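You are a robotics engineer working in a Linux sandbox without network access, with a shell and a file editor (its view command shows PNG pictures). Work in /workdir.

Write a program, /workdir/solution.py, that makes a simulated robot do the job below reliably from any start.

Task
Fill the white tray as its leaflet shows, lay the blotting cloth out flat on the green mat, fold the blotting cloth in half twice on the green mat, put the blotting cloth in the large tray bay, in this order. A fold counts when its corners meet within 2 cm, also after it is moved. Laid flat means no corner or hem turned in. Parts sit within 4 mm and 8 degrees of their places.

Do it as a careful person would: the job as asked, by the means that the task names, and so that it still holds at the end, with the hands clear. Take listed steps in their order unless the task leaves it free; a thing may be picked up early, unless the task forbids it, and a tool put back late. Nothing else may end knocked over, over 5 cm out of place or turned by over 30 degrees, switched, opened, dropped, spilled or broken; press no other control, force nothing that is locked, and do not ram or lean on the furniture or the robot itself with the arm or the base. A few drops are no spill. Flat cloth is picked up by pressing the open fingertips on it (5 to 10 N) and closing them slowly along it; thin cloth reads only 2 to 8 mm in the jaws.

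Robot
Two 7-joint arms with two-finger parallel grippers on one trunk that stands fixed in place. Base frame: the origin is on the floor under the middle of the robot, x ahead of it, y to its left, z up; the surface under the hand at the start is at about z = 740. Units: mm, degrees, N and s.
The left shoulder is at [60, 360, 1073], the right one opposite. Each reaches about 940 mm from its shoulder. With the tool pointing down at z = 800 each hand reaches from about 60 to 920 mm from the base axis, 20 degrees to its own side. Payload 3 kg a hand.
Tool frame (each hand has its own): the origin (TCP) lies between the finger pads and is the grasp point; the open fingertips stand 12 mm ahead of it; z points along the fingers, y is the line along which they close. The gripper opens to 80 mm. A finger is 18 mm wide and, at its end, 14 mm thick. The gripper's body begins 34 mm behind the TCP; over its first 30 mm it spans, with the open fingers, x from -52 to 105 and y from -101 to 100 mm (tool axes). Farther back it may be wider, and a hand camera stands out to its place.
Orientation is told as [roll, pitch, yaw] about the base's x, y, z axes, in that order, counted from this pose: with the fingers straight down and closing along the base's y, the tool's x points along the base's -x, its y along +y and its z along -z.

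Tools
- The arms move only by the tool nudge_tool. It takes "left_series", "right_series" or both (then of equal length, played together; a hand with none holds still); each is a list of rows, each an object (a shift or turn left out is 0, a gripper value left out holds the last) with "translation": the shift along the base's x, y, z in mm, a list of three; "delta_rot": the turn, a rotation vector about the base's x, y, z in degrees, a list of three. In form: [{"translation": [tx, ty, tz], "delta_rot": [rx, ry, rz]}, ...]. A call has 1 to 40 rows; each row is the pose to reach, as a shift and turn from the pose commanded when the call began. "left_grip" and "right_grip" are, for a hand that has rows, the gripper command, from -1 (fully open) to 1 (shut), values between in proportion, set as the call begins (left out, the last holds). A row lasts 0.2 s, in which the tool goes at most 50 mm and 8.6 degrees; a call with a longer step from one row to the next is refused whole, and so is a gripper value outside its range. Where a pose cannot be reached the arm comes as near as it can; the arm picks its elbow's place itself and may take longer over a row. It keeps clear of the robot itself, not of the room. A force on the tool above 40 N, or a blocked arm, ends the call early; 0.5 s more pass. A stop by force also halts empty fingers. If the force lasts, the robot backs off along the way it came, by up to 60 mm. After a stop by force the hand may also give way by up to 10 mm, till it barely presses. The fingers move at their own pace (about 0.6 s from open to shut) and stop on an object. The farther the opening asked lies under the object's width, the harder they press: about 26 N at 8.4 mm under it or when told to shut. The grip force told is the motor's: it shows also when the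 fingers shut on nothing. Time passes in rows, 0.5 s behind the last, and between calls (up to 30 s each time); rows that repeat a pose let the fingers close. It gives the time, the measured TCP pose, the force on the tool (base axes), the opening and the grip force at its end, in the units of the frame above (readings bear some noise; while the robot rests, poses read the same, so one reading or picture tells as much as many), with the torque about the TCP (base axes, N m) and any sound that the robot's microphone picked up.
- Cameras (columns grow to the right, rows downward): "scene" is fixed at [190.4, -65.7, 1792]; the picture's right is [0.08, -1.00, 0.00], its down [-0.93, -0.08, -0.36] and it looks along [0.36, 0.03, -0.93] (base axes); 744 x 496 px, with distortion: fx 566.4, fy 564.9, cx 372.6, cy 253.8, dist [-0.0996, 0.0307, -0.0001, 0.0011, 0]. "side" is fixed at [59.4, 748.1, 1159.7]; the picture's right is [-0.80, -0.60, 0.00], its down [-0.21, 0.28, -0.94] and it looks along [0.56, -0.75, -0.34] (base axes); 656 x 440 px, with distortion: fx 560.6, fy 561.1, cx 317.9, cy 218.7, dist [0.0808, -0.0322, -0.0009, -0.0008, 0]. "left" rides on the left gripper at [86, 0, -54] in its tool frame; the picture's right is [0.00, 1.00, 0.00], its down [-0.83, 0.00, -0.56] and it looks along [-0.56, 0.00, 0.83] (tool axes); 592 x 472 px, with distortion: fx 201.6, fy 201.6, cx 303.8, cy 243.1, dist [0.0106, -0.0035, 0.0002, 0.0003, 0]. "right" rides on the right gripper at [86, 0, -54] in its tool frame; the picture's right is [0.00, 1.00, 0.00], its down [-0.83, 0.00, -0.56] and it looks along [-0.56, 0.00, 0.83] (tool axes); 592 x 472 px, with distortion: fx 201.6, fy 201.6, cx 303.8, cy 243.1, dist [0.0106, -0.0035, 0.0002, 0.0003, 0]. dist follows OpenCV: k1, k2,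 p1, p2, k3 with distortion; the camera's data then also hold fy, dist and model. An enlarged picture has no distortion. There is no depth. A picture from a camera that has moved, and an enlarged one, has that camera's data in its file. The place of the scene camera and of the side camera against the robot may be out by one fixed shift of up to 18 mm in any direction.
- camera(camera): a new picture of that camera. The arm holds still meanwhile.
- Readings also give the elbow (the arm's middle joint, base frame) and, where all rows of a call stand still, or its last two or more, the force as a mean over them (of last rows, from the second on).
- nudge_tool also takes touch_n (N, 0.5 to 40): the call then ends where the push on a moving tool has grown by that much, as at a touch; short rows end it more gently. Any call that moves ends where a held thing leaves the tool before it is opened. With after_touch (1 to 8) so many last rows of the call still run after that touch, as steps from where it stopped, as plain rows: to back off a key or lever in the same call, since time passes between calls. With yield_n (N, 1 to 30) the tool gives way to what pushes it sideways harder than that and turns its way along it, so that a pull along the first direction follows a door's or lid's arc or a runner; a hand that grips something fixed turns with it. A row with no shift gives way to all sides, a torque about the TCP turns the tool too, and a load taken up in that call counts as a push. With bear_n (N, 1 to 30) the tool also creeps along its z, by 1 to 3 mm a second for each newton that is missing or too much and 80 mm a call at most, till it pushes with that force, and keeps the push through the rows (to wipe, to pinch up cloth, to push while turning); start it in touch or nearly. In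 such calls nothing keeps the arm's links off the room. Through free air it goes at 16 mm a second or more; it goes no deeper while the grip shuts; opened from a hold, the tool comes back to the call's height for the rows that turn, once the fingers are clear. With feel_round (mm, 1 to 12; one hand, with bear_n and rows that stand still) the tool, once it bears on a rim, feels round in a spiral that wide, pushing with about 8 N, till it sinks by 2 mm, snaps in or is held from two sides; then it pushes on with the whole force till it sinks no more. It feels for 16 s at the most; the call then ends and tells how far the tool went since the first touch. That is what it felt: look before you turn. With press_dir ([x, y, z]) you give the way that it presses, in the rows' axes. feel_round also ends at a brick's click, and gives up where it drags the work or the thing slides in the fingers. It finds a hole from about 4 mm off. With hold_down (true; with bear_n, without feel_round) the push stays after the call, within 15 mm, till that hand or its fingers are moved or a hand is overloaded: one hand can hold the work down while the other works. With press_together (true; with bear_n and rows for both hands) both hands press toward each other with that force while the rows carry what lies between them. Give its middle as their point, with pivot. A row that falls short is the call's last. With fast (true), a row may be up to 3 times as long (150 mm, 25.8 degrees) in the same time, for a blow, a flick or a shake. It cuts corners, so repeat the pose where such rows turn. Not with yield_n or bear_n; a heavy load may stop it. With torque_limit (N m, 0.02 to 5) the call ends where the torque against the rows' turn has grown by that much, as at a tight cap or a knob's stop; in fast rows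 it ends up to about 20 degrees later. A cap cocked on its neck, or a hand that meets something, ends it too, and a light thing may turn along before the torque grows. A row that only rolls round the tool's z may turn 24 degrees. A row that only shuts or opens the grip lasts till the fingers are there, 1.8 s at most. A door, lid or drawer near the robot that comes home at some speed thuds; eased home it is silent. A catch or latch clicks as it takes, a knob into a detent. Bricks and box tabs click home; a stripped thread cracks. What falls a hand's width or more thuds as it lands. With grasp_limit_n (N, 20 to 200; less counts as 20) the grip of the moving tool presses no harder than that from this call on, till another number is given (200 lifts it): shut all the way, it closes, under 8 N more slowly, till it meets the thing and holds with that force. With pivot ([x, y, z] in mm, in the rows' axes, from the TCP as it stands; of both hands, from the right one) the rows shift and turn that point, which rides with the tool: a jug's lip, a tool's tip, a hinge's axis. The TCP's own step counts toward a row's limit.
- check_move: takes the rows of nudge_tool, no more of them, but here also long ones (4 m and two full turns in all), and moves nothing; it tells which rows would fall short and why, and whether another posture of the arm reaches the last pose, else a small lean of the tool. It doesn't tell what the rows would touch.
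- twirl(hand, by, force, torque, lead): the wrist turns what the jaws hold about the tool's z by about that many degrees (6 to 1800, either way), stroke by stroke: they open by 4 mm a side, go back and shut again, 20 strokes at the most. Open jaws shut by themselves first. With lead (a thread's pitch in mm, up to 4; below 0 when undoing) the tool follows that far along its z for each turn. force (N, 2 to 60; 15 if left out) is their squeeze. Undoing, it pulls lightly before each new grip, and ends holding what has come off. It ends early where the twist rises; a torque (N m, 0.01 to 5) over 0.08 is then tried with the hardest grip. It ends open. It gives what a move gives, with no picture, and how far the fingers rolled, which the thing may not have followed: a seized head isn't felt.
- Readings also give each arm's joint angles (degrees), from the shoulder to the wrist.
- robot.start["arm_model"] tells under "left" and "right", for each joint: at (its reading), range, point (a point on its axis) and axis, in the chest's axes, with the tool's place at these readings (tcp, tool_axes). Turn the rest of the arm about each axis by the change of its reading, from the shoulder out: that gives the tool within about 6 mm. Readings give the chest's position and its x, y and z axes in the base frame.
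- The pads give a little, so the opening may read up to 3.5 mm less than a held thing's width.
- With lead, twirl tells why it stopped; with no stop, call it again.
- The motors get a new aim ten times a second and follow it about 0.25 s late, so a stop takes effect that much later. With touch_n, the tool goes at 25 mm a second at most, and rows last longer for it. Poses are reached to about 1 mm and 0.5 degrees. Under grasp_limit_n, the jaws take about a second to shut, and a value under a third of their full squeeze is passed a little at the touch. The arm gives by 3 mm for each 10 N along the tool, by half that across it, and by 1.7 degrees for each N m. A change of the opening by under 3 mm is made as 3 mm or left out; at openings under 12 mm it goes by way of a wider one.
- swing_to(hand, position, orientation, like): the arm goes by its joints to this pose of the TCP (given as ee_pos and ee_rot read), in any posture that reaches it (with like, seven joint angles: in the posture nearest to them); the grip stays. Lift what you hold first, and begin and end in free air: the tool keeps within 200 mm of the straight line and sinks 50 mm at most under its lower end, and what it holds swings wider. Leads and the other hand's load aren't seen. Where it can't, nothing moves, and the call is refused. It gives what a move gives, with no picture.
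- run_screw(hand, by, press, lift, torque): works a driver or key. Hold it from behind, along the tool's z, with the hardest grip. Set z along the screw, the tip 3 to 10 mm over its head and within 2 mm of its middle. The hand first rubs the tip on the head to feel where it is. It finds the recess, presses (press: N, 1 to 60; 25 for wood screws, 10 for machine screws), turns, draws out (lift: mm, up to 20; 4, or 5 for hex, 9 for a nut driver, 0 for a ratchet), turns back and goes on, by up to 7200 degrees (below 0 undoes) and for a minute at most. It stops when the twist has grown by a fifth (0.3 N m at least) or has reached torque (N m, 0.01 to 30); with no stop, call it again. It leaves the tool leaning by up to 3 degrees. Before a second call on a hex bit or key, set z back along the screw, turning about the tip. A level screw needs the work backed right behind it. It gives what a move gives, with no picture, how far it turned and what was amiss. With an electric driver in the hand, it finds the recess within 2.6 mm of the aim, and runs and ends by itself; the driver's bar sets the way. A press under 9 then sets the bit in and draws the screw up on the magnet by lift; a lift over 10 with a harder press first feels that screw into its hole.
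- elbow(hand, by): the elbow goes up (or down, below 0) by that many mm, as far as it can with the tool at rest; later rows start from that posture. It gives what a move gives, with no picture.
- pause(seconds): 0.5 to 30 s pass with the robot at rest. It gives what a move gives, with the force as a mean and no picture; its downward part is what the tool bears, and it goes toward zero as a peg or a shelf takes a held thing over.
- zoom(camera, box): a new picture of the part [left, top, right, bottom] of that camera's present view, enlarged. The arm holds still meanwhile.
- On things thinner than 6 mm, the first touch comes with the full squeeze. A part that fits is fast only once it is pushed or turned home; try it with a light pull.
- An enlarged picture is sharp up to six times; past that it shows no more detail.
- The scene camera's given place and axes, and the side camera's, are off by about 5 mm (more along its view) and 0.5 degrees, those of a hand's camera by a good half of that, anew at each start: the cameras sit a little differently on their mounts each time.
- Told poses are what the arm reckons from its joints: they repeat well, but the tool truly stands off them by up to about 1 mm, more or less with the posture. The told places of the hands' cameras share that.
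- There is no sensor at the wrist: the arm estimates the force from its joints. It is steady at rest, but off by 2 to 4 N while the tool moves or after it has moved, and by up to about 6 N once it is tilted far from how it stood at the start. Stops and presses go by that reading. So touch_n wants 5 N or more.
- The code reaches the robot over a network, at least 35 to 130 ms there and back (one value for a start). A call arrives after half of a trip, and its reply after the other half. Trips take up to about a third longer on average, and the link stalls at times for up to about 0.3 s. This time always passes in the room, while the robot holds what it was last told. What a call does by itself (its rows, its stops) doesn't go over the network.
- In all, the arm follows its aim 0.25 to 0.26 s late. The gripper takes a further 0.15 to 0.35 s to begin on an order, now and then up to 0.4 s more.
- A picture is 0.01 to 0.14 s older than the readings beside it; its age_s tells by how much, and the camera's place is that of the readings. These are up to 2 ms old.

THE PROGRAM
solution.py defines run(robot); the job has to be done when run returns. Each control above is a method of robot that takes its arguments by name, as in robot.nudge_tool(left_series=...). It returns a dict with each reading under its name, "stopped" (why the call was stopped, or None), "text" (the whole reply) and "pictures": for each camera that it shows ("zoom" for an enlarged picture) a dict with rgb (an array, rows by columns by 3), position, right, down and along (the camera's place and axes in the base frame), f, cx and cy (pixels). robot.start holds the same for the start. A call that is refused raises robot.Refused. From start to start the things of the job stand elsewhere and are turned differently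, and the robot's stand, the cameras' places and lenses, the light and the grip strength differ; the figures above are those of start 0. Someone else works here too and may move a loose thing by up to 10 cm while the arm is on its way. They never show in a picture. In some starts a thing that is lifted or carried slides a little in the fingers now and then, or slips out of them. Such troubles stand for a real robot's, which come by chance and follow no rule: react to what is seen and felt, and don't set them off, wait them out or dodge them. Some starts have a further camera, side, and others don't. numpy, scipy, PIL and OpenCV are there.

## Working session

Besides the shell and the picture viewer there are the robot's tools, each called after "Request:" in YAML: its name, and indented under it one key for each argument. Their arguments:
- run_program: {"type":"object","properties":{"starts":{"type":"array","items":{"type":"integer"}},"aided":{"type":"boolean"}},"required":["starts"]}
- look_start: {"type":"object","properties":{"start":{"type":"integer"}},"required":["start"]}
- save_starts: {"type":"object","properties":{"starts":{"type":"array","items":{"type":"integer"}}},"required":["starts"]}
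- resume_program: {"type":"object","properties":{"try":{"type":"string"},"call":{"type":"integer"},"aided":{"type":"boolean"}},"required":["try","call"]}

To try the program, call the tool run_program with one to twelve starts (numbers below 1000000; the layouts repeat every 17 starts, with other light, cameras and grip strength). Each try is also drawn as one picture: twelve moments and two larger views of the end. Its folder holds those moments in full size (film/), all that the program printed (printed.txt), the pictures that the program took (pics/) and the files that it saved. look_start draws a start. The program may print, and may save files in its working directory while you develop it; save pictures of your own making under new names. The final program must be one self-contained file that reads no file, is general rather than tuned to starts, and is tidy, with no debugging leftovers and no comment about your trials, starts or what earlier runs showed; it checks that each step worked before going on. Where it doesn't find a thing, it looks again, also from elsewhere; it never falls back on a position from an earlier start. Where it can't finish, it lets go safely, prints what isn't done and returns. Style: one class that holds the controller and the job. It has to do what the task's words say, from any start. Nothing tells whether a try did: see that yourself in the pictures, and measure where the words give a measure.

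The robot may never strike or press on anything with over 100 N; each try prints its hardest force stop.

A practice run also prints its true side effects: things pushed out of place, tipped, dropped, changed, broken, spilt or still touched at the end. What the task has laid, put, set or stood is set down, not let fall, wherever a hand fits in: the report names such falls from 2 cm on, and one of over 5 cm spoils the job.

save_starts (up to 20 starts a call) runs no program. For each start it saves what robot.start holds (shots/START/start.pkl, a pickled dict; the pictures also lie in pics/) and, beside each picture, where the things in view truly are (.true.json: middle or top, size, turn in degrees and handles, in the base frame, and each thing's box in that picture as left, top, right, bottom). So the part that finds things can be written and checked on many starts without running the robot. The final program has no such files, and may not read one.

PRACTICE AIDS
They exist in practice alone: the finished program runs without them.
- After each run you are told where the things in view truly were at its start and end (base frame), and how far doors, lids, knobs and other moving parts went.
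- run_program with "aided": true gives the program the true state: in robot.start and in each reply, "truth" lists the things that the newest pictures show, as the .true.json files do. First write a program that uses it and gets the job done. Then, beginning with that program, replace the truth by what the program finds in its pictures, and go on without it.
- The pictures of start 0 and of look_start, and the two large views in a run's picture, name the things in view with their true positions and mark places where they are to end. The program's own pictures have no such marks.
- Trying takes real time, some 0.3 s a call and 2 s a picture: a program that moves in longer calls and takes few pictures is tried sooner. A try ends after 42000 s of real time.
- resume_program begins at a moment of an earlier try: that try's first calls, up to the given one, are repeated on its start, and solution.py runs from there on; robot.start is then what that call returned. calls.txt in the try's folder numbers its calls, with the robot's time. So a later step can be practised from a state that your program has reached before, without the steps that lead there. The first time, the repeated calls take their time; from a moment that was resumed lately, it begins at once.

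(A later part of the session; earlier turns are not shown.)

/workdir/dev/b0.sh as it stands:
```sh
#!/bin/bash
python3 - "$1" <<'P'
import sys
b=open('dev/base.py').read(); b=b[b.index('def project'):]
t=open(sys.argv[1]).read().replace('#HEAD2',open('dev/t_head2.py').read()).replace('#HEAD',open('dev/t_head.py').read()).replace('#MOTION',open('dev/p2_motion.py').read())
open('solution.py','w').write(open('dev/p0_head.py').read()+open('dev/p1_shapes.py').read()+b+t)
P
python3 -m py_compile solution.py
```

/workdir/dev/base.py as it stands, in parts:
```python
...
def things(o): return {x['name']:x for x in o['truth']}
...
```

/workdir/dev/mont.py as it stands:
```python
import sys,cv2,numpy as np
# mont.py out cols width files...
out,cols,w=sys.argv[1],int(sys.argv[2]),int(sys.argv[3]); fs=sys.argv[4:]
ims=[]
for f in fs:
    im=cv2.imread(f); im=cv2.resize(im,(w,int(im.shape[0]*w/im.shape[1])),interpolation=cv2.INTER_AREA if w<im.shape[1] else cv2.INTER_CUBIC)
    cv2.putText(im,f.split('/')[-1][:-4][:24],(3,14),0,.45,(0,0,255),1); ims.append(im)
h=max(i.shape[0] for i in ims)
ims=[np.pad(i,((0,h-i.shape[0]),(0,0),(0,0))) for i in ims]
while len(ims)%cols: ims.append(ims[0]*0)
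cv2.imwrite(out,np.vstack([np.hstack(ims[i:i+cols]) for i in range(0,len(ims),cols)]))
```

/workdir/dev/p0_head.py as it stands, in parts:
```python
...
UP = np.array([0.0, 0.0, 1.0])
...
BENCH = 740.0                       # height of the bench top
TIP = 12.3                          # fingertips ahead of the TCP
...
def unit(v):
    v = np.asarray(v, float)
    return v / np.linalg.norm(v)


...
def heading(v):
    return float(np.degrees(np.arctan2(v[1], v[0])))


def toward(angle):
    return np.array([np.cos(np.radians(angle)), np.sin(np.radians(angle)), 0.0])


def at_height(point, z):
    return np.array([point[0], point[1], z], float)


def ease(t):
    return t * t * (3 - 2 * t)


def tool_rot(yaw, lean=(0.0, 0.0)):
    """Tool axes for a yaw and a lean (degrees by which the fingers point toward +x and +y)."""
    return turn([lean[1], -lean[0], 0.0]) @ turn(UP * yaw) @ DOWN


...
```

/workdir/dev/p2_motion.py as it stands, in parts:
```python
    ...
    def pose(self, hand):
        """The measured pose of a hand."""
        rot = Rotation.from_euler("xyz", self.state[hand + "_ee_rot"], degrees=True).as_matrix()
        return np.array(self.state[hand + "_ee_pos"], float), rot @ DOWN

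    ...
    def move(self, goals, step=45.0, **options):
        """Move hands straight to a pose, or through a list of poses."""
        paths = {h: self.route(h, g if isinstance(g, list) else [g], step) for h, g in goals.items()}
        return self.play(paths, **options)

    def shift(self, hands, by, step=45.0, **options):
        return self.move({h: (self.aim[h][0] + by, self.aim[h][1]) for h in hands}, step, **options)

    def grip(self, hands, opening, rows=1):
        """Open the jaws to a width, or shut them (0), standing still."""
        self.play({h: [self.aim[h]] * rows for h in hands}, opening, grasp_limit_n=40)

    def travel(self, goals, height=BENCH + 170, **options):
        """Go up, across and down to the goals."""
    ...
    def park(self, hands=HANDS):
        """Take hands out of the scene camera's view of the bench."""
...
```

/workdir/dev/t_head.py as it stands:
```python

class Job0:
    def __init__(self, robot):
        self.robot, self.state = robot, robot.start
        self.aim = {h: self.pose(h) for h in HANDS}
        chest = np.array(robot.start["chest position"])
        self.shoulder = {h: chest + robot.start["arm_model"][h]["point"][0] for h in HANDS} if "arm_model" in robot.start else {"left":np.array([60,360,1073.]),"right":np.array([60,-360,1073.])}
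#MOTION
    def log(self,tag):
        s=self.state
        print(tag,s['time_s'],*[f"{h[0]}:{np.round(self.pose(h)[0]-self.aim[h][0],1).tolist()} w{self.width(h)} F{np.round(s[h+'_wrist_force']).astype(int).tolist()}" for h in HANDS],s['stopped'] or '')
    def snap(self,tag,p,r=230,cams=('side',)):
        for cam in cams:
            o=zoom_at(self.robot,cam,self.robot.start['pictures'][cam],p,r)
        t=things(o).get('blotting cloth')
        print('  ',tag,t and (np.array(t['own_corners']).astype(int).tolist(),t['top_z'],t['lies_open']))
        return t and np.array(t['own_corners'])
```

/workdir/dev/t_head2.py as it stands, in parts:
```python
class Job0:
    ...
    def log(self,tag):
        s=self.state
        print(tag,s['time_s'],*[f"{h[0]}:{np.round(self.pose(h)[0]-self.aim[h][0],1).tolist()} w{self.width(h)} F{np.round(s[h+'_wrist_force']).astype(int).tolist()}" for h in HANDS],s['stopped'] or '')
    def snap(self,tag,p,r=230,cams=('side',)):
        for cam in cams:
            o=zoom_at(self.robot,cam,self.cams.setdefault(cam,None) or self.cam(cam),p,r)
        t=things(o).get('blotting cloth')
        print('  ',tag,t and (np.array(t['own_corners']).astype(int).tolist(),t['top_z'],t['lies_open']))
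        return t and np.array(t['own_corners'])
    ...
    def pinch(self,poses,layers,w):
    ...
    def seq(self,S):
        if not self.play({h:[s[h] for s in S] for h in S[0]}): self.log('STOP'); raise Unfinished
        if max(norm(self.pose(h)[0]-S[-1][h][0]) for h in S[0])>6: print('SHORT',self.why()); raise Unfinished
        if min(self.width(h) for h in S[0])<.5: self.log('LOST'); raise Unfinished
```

```bash
cd /workdir
grep -n zoom runs/013_start10/calls.txt | tr '\n' ';'; head -30 runs/013_start10/calls.txt | tail -10
cat > dev/t_pinch2.py <<'E'
#HEAD2
    def run(self):
        C=np.array(things(self.robot.start)['blotting cloth']['own_corners'],float); h='right'
        L,R=(C[0]+C[1])/2,(C[2]+C[3])/2; t=unit(at_height(L-R,0)); ang=heading(t); n=toward(ang-90)
        p=(L+R)/2-n*62; r=tool_rot(ang-90); z=754.3
        for w,d in ((64,3),(78,3),(44,6),(64,6)):
            self.travel({h:(at_height(p,z+14),r)},height=800 if w!=64 or d!=3 else 900,opening=w)
            self.move({h:(at_height(p,z-2.3),r)},step=4); self.move({h:(at_height(p,self.pose(h)[0][2]-d),r)},step=4); self.log('pressed %d %d'%(w,d))
            box=[204,250,404,400]
            self.grip([h],w*.6,3); self.robot.zoom(camera=h,box=box)
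            self.grip([h],0); self.grip([h],0,2); self.log('shut'); self.robot.zoom(camera=h,box=box)
            self.grip([h],w,4); self.shift([h],UP*30,15); self.robot.zoom(camera=h,box=[154,220,454,445])
        self.snap('end',p,170,('scene',))
def run(robot):
    try: Job0(robot).run()
    except Unfinished: pass
E
bash dev/b0.sh dev/t_pinch2.py
```

```text
9:9 18.0 s zoom;16:16 34.4 s zoom;23:23 57.3 s zoom;32:32 77.3 s zoom;34:34 81.9 s zoom;36:36 83.7 s zoom;40:40 90.5 s zoom;47:47 105.4 s zoom;49:49 110.0 s zoom;51:51 111.7 s zoom;54:54 116.2 s zoom;60:60 123.5 s zoom;21 52.5 s nudge_tool
22 57.2 s nudge_tool
23 57.3 s zoom
24 60.5 s nudge_tool
25 65.6 s nudge_tool
26 67.0 s nudge_tool
27 67.8 s nudge_tool
28 73.4 s nudge_tool
29 74.4 s nudge_tool
30 77.0 s nudge_tool
```

Request:
resume_program:
  try: "013_start10"
  call: 40
  aided: true

```text
start 10: the program ran to its end; ended at 160 s after 46 calls; force stops 0; side effects: none; picture: runs/014_start10/film.png
truly, at the start (base frame, mm): build-up tray middle [529.0, -44.0, 752.0], turned 89.0 degrees; welled mixing plate middle [750.0, 101.0, 747.0], turned -105.0 degrees; rinsing cup middle [703.0, 217.0, 765.0], turned 73.0 degrees; build-up brush middle [779.0, 215.0, 744.0], turned 101.0 degrees; blotting cloth middle [522.0, 196.0, 742.0], its own corners [[376.0, 233.0, 741.0], [398.0, 106.0, 741.0], [655.0, 98.0, 741.0], [606.0, 127.0, 752.0]], 59% lying open; green mat top [555.0, -355.0, 740.0], turned -90.0 degrees; large tray bay top [475.0, -43.0, 744.0], turned 89.0 degrees; premolar section middle [800.0, -203.0, 762.0], turned -90.0 degrees; premolar die middle [800.0, -244.0, 760.0], turned -90.0 degrees; wooden brush rest middle [745.0, -23.0, 752.0], turned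 -90.0 degrees; incisor section middle [801.0, -286.0, 763.0], turned -90.0 degrees; molar die middle [800.0, -328.0, 760.0], turned -90.0 degrees
truly, at the end (base frame, mm): build-up tray middle [529.0, -44.0, 752.0], turned 89.0 degrees; welled mixing plate middle [750.0, 101.0, 747.0], turned -105.0 degrees; rinsing cup middle [703.0, 217.0, 765.0], turned 73.0 degrees; build-up brush middle [779.0, 215.0, 744.0], turned 101.0 degrees; blotting cloth middle [487.0, -332.0, 744.0], its own corners [[549.0, -216.0, 747.0], [531.0, -191.0, 741.0], [533.0, -467.0, 741.0], [540.0, -455.0, 741.0]], 45% lying open; green mat top [555.0, -355.0, 740.0], turned -90.0 degrees; large tray bay top [475.0, -43.0, 744.0], turned 89.0 degrees; molar die middle [800.0, -328.0, 760.0], turned -90.0 degrees; incisor section middle [801.0, -286.0, 763.0], turned -90.0 degrees; premolar die middle [800.0, -244.0, 760.0], turned -90.0 degrees; ball nut middle [635.0, -593.0, 752.0], turned -90.0 degrees; premolar section middle [800.0, -203.0, 762.0], turned -90.0 degrees; canine section middle [845.0, -328.0, 763.0], turned -90.0 degrees; single molar section middle [845.0, -286.0, 762.0], turned -90.0 degrees; joint cover middle [702.0, -593.0, 747.0], turned -90.0 degrees; die rack middle [845.0, -265.0, 753.0], turned -90.0 degrees
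pressed 64 3 96.2 l:[0.0, 0.2, 0.1] w24.1 F[0, 0, -1] r:[0.1, 0.3, 2.8] w64.1 F[-4, 1, 11] 
shut 104.9 l:[0.0, 0.2, 0.1] w24.1 F[0, -1, -1] r:[1.2, -0.1, 2.9] w2.5 F[-1, -1, 8] 
pressed 78 3 112.2 l:[0.0, 0.2, 0.1] w24.1 F[0, -1, 0] r:[0.5, 0.3, 3.0] w77.8 F[-1, 2, 8] 
shut 117.7 l:[0.1, 0.2, 0.1] w24.1 F[-1, -1, -1] r:[1.2, -0.1, 3.5] w2.9 F[0, 1, 6] 
pressed 44 6 129.5 l:[-0.2, 0.3, 0.1] w24.1 F[0, -1, 0] r:[0.9, 0.1, 5.6] w44.3 F[-5, 0, 22] 
shut 138.2 l:[-0.5, 0.4, 0.1] w24.1 F[1, -1, 0] r:[1.3, -0.2, 5.6] w4.3 F[1, 0, 10] 
pressed 64 6 151.1 l:[-0.7, 0.5, 0.1] w24.1 F[1, -2, 0] r:[0.9, 0.5, 5.9] w63.7 F[-4, -1, 20] 
shut 156.5 l:[-0.6, 0.4, 0.1] w24.1 F[0, -2, -1] r:[1.6, 0.3, 5.9] w3.2 F[-5, -1, 27] 
   end ([[549, -216, 747], [531, -191, 741], [533, -467, 741], [540, -455, 741]], 766.0, 0.45)
```

```bash
cd /workdir && d=$(ls -d runs/* | tail -1); echo $d; python3 dev/mont.py /tmp/a.png 6 260 $(ls $d/pics/*zoom.png | tail -13 | head -12)
```

```text
runs/014_start10
```

View /tmp/a.png

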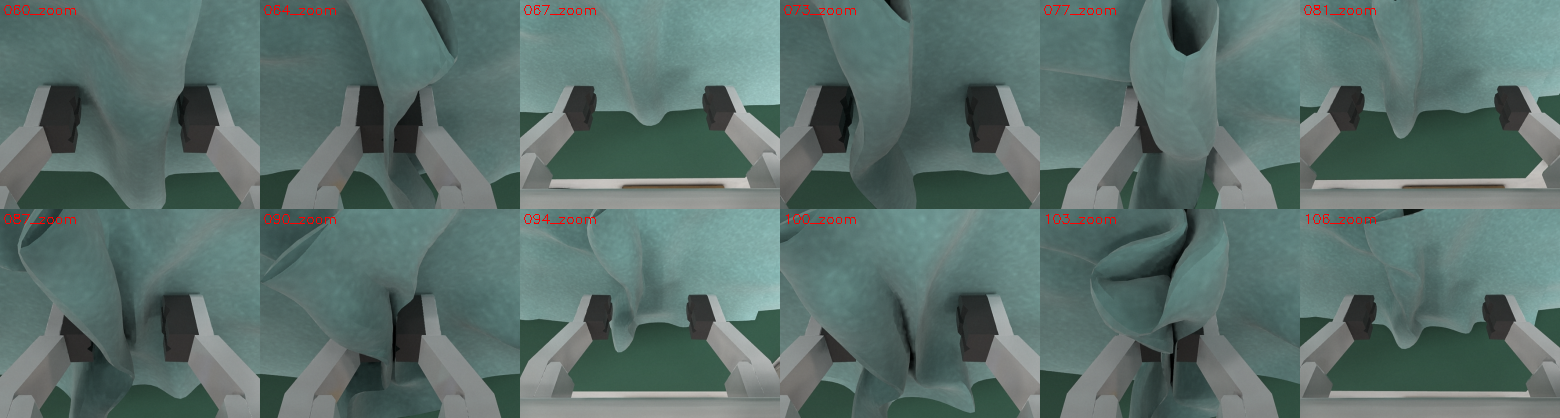

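```bash
cd /workdir
cat > dev/t_fold2.py <<'E'
#HEAD2
    def lay(self,hands,d,hang,layers,to=0):
        A=dict(self.aim); z=BENCH+TIP
        def P(s,zz): return {h:(at_height(A[h][0]+d*s,z+zz),A[h][1]) for h in hands}
        self.seq([P(0,6+k*(hang+32)) for k in ease(np.arange(1,13)/12)])
        self.snap('up',A[hands[0]][0]+UP*70,130,('side',)); self.robot.zoom(camera='right',box=[104,120,504,440])
        S=[P(-20*k+to*k,hang+38-k*10) for k in (.3,.7,1)]
        S+=[P(to-20+k*(hang+20),hang+28-k*(hang+18-layers)) for k in np.arange(1,15)/14]+[P(to+hang+10,6+layers),P(to+hang+20,4+layers)]
        self.seq(S)
        self.grip(hands,24,3)
        self.move({h:[(self.aim[h][0]+d*18+UP*8,A[h][1]),(self.aim[h][0]+d*30+UP*45,A[h][1])] for h in hands},12); self.park()
    def run(self):
        C=np.array(things(self.robot.start)['blotting cloth']['own_corners'],float); h='right'; ctr=C.mean(0)-[60,0,0]
        L,R=(C[0]+C[1])/2,(C[2]+C[3])/2; t=unit(at_height(L-R,0)); ang=heading(t); n=toward(ang-90); w=66; box=[184,230,424,410]
        self.pinch({'right':((L+R)/2-n*(132-24),tool_rot(ang-90))},2,w); self.robot.zoom(camera=h,box=box); self.snap('p1',ctr,110,('side',))
        self.shift([h],UP*5,5); self.grip([h],28,3); self.robot.zoom(camera=h,box=box)
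        self.shift([h],n*42,7); self.robot.zoom(camera=h,box=box); self.grip([h],0); self.grip([h],0,2); self.log('shut'); self.robot.zoom(camera=h,box=box)
        self.lay(['right'],-t,135-22,4,20)
        C=self.snap('fold2',ctr-t*60,170,('scene',))
def run(robot):
    try: Job0(robot).run()
    except Unfinished: pass
E
bash dev/b0.sh dev/t_fold2.py; cat > dev/last.sh <<'E'
#!/bin/bash
# last.sh n cols width : montage of the last n zooms of the newest run
d=$(ls -d runs/* | tail -1); python3 dev/mont.py /tmp/a.png $2 $3 $(ls $d/pics/*.png | tail -$1)
E
```

```text
(no output)
```

Request:
resume_program:
  try: "013_start10"
  call: 40
  aided: true

```text
start 10: the program ran to its end; ended at 125 s after 25 calls; force stops 0; side effects: none; picture: runs/015_start10/film.png
truly, at the start (base frame, mm): build-up tray middle [529.0, -44.0, 752.0], turned 89.0 degrees; welled mixing plate middle [750.0, 101.0, 747.0], turned -105.0 degrees; rinsing cup middle [703.0, 217.0, 765.0], turned 73.0 degrees; build-up brush middle [779.0, 215.0, 744.0], turned 101.0 degrees; blotting cloth middle [522.0, 196.0, 742.0], its own corners [[376.0, 233.0, 741.0], [398.0, 106.0, 741.0], [655.0, 98.0, 741.0], [606.0, 127.0, 752.0]], 59% lying open; green mat top [555.0, -355.0, 740.0], turned -90.0 degrees; large tray bay top [475.0, -43.0, 744.0], turned 89.0 degrees; premolar section middle [800.0, -203.0, 762.0], turned -90.0 degrees; premolar die middle [800.0, -244.0, 760.0], turned -90.0 degrees; wooden brush rest middle [745.0, -23.0, 752.0], turned -90.0 degrees; incisor section middle [801.0, -286.0, 763.0], turned -90.0 degrees; molar die middle [800.0, -328.0, 760.0], turned -90.0 degrees
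truly, at the end (base frame, mm): build-up tray middle [529.0, -44.0, 752.0], turned 89.0 degrees; welled mixing plate middle [750.0, 101.0, 747.0], turned -105.0 degrees; rinsing cup middle [703.0, 217.0, 765.0], turned 73.0 degrees; build-up brush middle [779.0, 215.0, 744.0], turned 101.0 degrees; blotting cloth middle [488.0, -411.0, 743.0], its own corners [[555.0, -348.0, 743.0], [548.0, -330.0, 741.0], [536.0, -331.0, 741.0], [550.0, -359.0, 741.0]], 29% lying open; green mat top [555.0, -355.0, 740.0], turned -90.0 degrees; large tray bay top [475.0, -43.0, 744.0], turned 89.0 degrees
shut [2.5]
   p1 ([[542, -189, 743], [541, -176, 741], [541, -435, 741], [543, -425, 743]], 773.0, 0.43)
shut 109.9 l:[0.1, 0.1, 0.1] w24.1 F[0, 0, -1] r:[0.2, 0.2, 0.0] w2.2 F[-1, 0, 0] 
   up ([[545, -286, 777], [542, -292, 757], [533, -319, 757], [552, -320, 782]], 915.0, 0.07)
   fold2 ([[555, -348, 743], [548, -330, 741], [536, -331, 741], [550, -359, 741]], 768.0, 0.29)
```

```bash
cd /workdir && python3 dev/mont.py /tmp/a.png 4 390 $(ls $(ls -d runs/* | tail -1)/pics/*zoom.png | tail -8)
```

```text
(no output)
```

View /tmp/a.png

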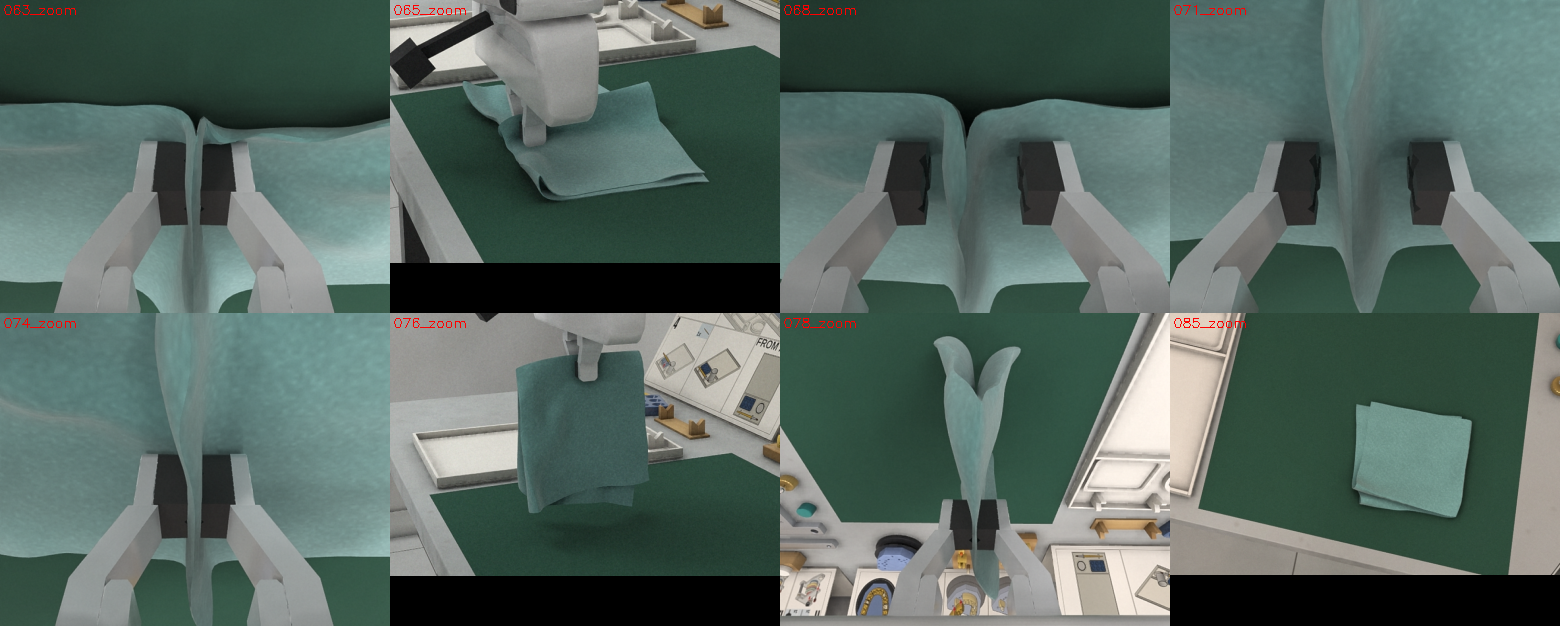

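```bash
cd /workdir
cat > dev/t_fold2.py <<'E'
#HEAD2
    def run(self):
        C=np.array(things(self.robot.start)['blotting cloth']['own_corners'],float); h='right'; ctr=C.mean(0)-[60,0,0]
        L,R=(C[0]+C[1])/2,(C[2]+C[3])/2; t=unit(at_height(L-R,0)); ang=heading(t); n=toward(ang-90); w=44; box=[184,230,424,410]; y=ang-90
        self.pinch({'right':((L+R)/2-n*(132-9),tool_rot(y))},2,w); self.robot.zoom(camera=h,box=box)
        A=self.aim[h][0]; z=BENCH+TIP; hang=165; tilt=35
        def P(p,zz,l): return {h:(at_height(p,z+zz),tool_rot(y,-l*n[:2]))}
        self.seq([P(A+n*85*k,6+k*(hang+25),tilt*k) for k in ease(np.arange(1,15)/14)])
        A=A+n*85+t*0; self.snap('up',at_height(A,850),130,('side',)); self.robot.zoom(camera='right',box=[104,120,504,440])
        d=-t
        S=[P(A-d*70*k,hang+31-k*10,tilt) for k in (.1,.3,.7,.9,1)]; A=A-d*70
        S+=[P(A+d*k*(hang+20),hang+21-k*(hang+5),tilt*(1-k**3*.6)) for k in np.arange(1,17)/16]+[P(A+d*(hang+30),10,tilt*.3),P(A+d*(hang+36),8,tilt*.3)]
        self.seq(S); self.grip([h],24,3); a=self.aim[h]
        self.move({h:[(a[0]+d*18+UP*12,a[1]),(a[0]+d*30+UP*45,a[1])]},12); self.park()
        C=self.snap('fold2',ctr+n*30,150,('side','scene'))
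def run(robot):
    try: Job0(robot).run()
    except Unfinished: pass
E
bash dev/b0.sh dev/t_fold2.py
```

```text
(no output)
```

Request:
resume_program:
  try: "013_start10"
  call: 40
  aided: true

```text
start 10: the program ran to its end; ended at 119 s after 17 calls; force stops 0; side effects: none; picture: runs/016_start10/film.png
truly, at the start (base frame, mm): build-up tray middle [529.0, -44.0, 752.0], turned 89.0 degrees; welled mixing plate middle [750.0, 101.0, 747.0], turned -105.0 degrees; rinsing cup middle [703.0, 217.0, 765.0], turned 73.0 degrees; build-up brush middle [779.0, 215.0, 744.0], turned 101.0 degrees; blotting cloth middle [522.0, 196.0, 742.0], its own corners [[376.0, 233.0, 741.0], [398.0, 106.0, 741.0], [655.0, 98.0, 741.0], [606.0, 127.0, 752.0]], 59% lying open; green mat top [555.0, -355.0, 740.0], turned -90.0 degrees; large tray bay top [475.0, -43.0, 744.0], turned 89.0 degrees; premolar section middle [800.0, -203.0, 762.0], turned -90.0 degrees; premolar die middle [800.0, -244.0, 760.0], turned -90.0 degrees; wooden brush rest middle [745.0, -23.0, 752.0], turned -90.0 degrees; incisor section middle [801.0, -286.0, 763.0], turned -90.0 degrees; molar die middle [800.0, -328.0, 760.0], turned -90.0 degrees
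truly, at the end (base frame, mm): build-up tray middle [529.0, -44.0, 752.0], turned 89.0 degrees; welled mixing plate middle [750.0, 101.0, 747.0], turned -105.0 degrees; rinsing cup middle [703.0, 217.0, 765.0], turned 73.0 degrees; build-up brush middle [779.0, 215.0, 744.0], turned 101.0 degrees; blotting cloth middle [514.0, -367.0, 748.0], its own corners [[526.0, -282.0, 741.0], [466.0, -261.0, 741.0], [482.0, -290.0, 741.0], [538.0, -302.0, 741.0]], 29% lying open; green mat top [555.0, -355.0, 740.0], turned -90.0 degrees; large tray bay top [475.0, -43.0, 744.0], turned 89.0 degrees
shut [6.5]
   up ([[528, -308, 769], [488, -280, 745], [486, -336, 766], [535, -339, 774]], 944.0, 0.15)
   fold2 ([[526, -282, 741], [466, -261, 741], [482, -290, 741], [538, -302, 741]], 772.0, 0.29)
```

```bash
cd /workdir && python3 dev/mont.py /tmp/a.png 5 320 $(ls $(ls -d runs/* | tail -1)/pics/*zoom.png | tail -5)
```

```text
(no output)
```

View /tmp/a.png

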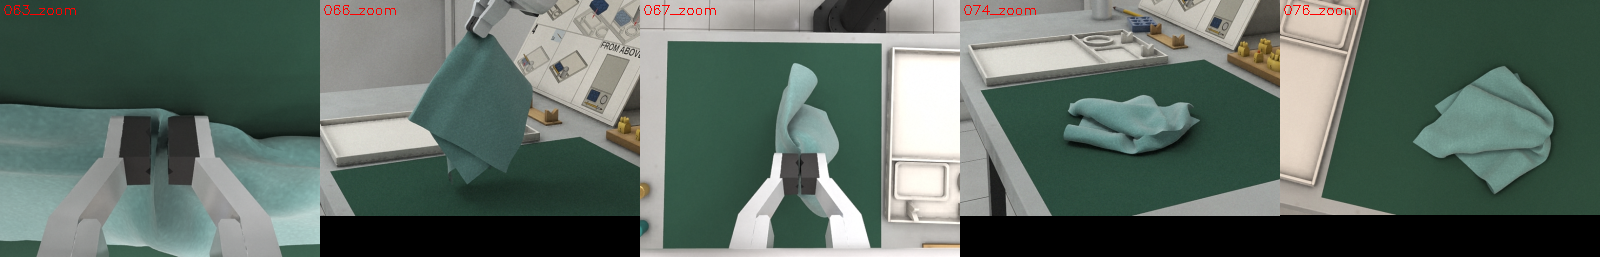

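```bash
cd /workdir
cat > dev/t_fold2.py <<'E'
#HEAD2
    def lay(self,hands,d,hang,layers,to=0):
        A=dict(self.aim); z=BENCH+TIP
        def P(s,zz): return {h:(at_height(A[h][0]+d*s,z+zz),A[h][1]) for h in hands}
        self.seq([P(0,6+k*(hang+32)) for k in ease(np.arange(1,13)/12)])
        self.snap('up',A[hands[0]][0]+UP*70,130,('side',))
        S=[P(-20*k+to*k,hang+38-k*10) for k in (.3,.7,1)]
        S+=[P(to-20+k*(hang+20),hang+28-k*(hang+18-layers)) for k in np.arange(1,15)/14]+[P(to+hang+10,6+layers),P(to+hang+20,4+layers)]
        self.seq(S)
        self.grip(hands,24,3)
        self.move({h:[(self.aim[h][0]+d*18+UP*8,A[h][1]),(self.aim[h][0]+d*30+UP*45,A[h][1])] for h in hands},12); self.park()
    def run(self):
        C=np.array(things(self.robot.start)['blotting cloth']['own_corners'],float); h='right'; ctr=C.mean(0)-[60,0,0]
        L,R=(C[0]+C[1])/2,(C[2]+C[3])/2; t=unit(at_height(L-R,0)); ang=heading(t); n=toward(ang-90); w=50; box=[154,230,454,455]
        self.pinch({'right':((L+R)/2-n*(132-9),tool_rot(ang+90))},2,w); self.robot.zoom(camera=h,box=box)
        self.shift([h],UP*50+n*10,10); self.robot.zoom(camera=h,box=box); self.snap('tent',ctr,110,('side',))
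        self.shift([h],-UP*35,10); self.grip([h],44,3); self.robot.zoom(camera=h,box=box)
        self.shift([h],n*35-UP*9,7); self.robot.zoom(camera=h,box=box); self.grip([h],0); self.grip([h],0,2); self.log('shut'); self.robot.zoom(camera=h,box=box)
        self.lay(['right'],-t,135-22,4,20)
        C=self.snap('fold2',ctr-t*60,150,('scene',))
def run(robot):
    try: Job0(robot).run()
    except Unfinished: pass
E
bash dev/b0.sh dev/t_fold2.py
```

```text
(no output)
```

Request:
resume_program:
  try: "013_start10"
  call: 40
  aided: true

```text
start 10: the program ran to its end; ended at 130 s after 26 calls; force stops 0; side effects: none; picture: runs/017_start10/film.png
truly, at the start (base frame, mm): build-up tray middle [529.0, -44.0, 752.0], turned 89.0 degrees; welled mixing plate middle [750.0, 101.0, 747.0], turned -105.0 degrees; rinsing cup middle [703.0, 217.0, 765.0], turned 73.0 degrees; build-up brush middle [779.0, 215.0, 744.0], turned 101.0 degrees; blotting cloth middle [522.0, 196.0, 742.0], its own corners [[376.0, 233.0, 741.0], [398.0, 106.0, 741.0], [655.0, 98.0, 741.0], [606.0, 127.0, 752.0]], 59% lying open; green mat top [555.0, -355.0, 740.0], turned -90.0 degrees; large tray bay top [475.0, -43.0, 744.0], turned 89.0 degrees; premolar section middle [800.0, -203.0, 762.0], turned -90.0 degrees; premolar die middle [800.0, -244.0, 760.0], turned -90.0 degrees; wooden brush rest middle [745.0, -23.0, 752.0], turned -90.0 degrees; incisor section middle [801.0, -286.0, 763.0], turned -90.0 degrees; molar die middle [800.0, -328.0, 760.0], turned -90.0 degrees
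truly, at the end (base frame, mm): build-up tray middle [529.0, -44.0, 752.0], turned 89.0 degrees; welled mixing plate middle [750.0, 101.0, 747.0], turned -105.0 degrees; rinsing cup middle [703.0, 217.0, 765.0], turned 73.0 degrees; build-up brush middle [779.0, 215.0, 744.0], turned 101.0 degrees; blotting cloth middle [489.0, -427.0, 745.0], its own corners [[521.0, -350.0, 745.0], [518.0, -338.0, 742.0], [529.0, -336.0, 741.0], [555.0, -368.0, 742.0]], 28% lying open; green mat top [555.0, -355.0, 740.0], turned -90.0 degrees; large tray bay top [475.0, -43.0, 744.0], turned 89.0 degrees
shut [3.2]
   tent ([[531, -193, 743], [531, -187, 741], [522, -439, 741], [525, -433, 742]], 801.0, 0.41)
shut 114.7 l:[0.1, 0.1, 0.1] w24.1 F[-1, 0, 0] r:[0.1, 0.5, 0.7] w2.9 F[0, 0, -1] 
   up ([[513, -279, 782], [513, -283, 769], [531, -312, 762], [554, -321, 777]], 928.0, 0.1)
   fold2 ([[521, -350, 745], [518, -338, 742], [529, -336, 741], [555, -368, 742]], 763.0, 0.28)
```

```bash
cd /workdir && python3 dev/mont.py /tmp/a.png 4 360 $(ls $(ls -d runs/* | tail -1)/pics/*zoom.png | tail -8)
```

```text
(no output)
```

View /tmp/a.png

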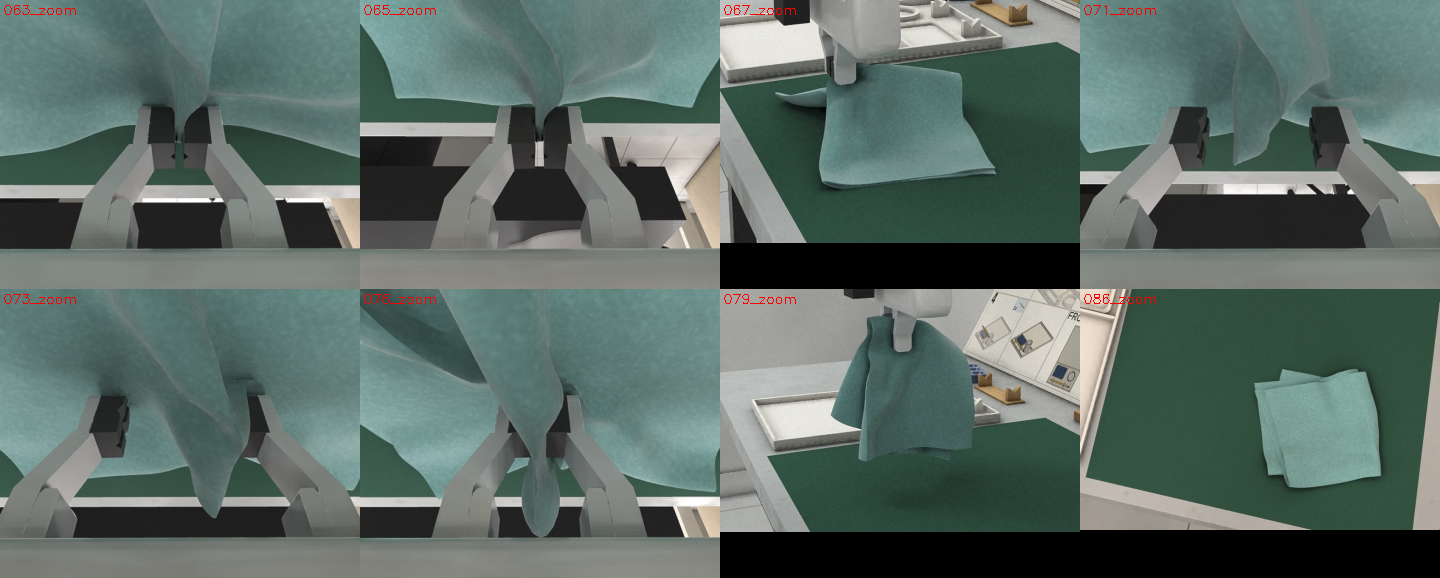

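```bash
cd /workdir; ls; ls dev runs; wc -l dev/*.py
```

```text
__pycache__
dev
pics
runs
shots
solution.py
start0
summ.py
dev:
b0.sh
base.py
edge.py
last.sh
meas1.py
meas2.py
mont.py
p0_head.py
p1_shapes.py
p2_motion.py
t_cloth1.py
t_cloth2.py
t_cloth3.py
t_fold.py
t_fold2.py
t_head.py
t_head2.py
t_pinch.py
t_pinch2.py
truth.py

runs:
002_start6
003_start6
004_start6
005_start1
005_start10
005_start13
005_start15
005_start16
005_start2
005_start3
005_start5
005_start6
005_start7
005_start8
005_start9
006_start0
007_start6
008_start15
008_start6
009_start0
009_start10
009_start11
009_start14
009_start16
009_start6
010_start0
010_start1
010_start10
010_start16
010_start2
010_start3
010_start4
010_start5
010_start6
010_start7
010_start8
010_start9
011_start16
012_start10
012_start4
012_start5
012_start6
012_start7
012_start8
013_start10
014_start10
015_start10
016_start10
017_start10
   41 dev/base.py
   35 dev/edge.py
   38 dev/meas1.py
   35 dev/meas2.py
   11 dev/mont.py
   79 dev/p0_head.py
  102 dev/p1_shapes.py
  127 dev/p2_motion.py
   93 dev/t_cloth1.py
   79 dev/t_cloth2.py
  131 dev/t_cloth3.py
   28 dev/t_fold.py
   23 dev/t_fold2.py
   17 dev/t_head.py
   36 dev/t_head2.py
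   15 dev/t_pinch.py
   16 dev/t_pinch2.py
    6 dev/truth.py
  912 total
```

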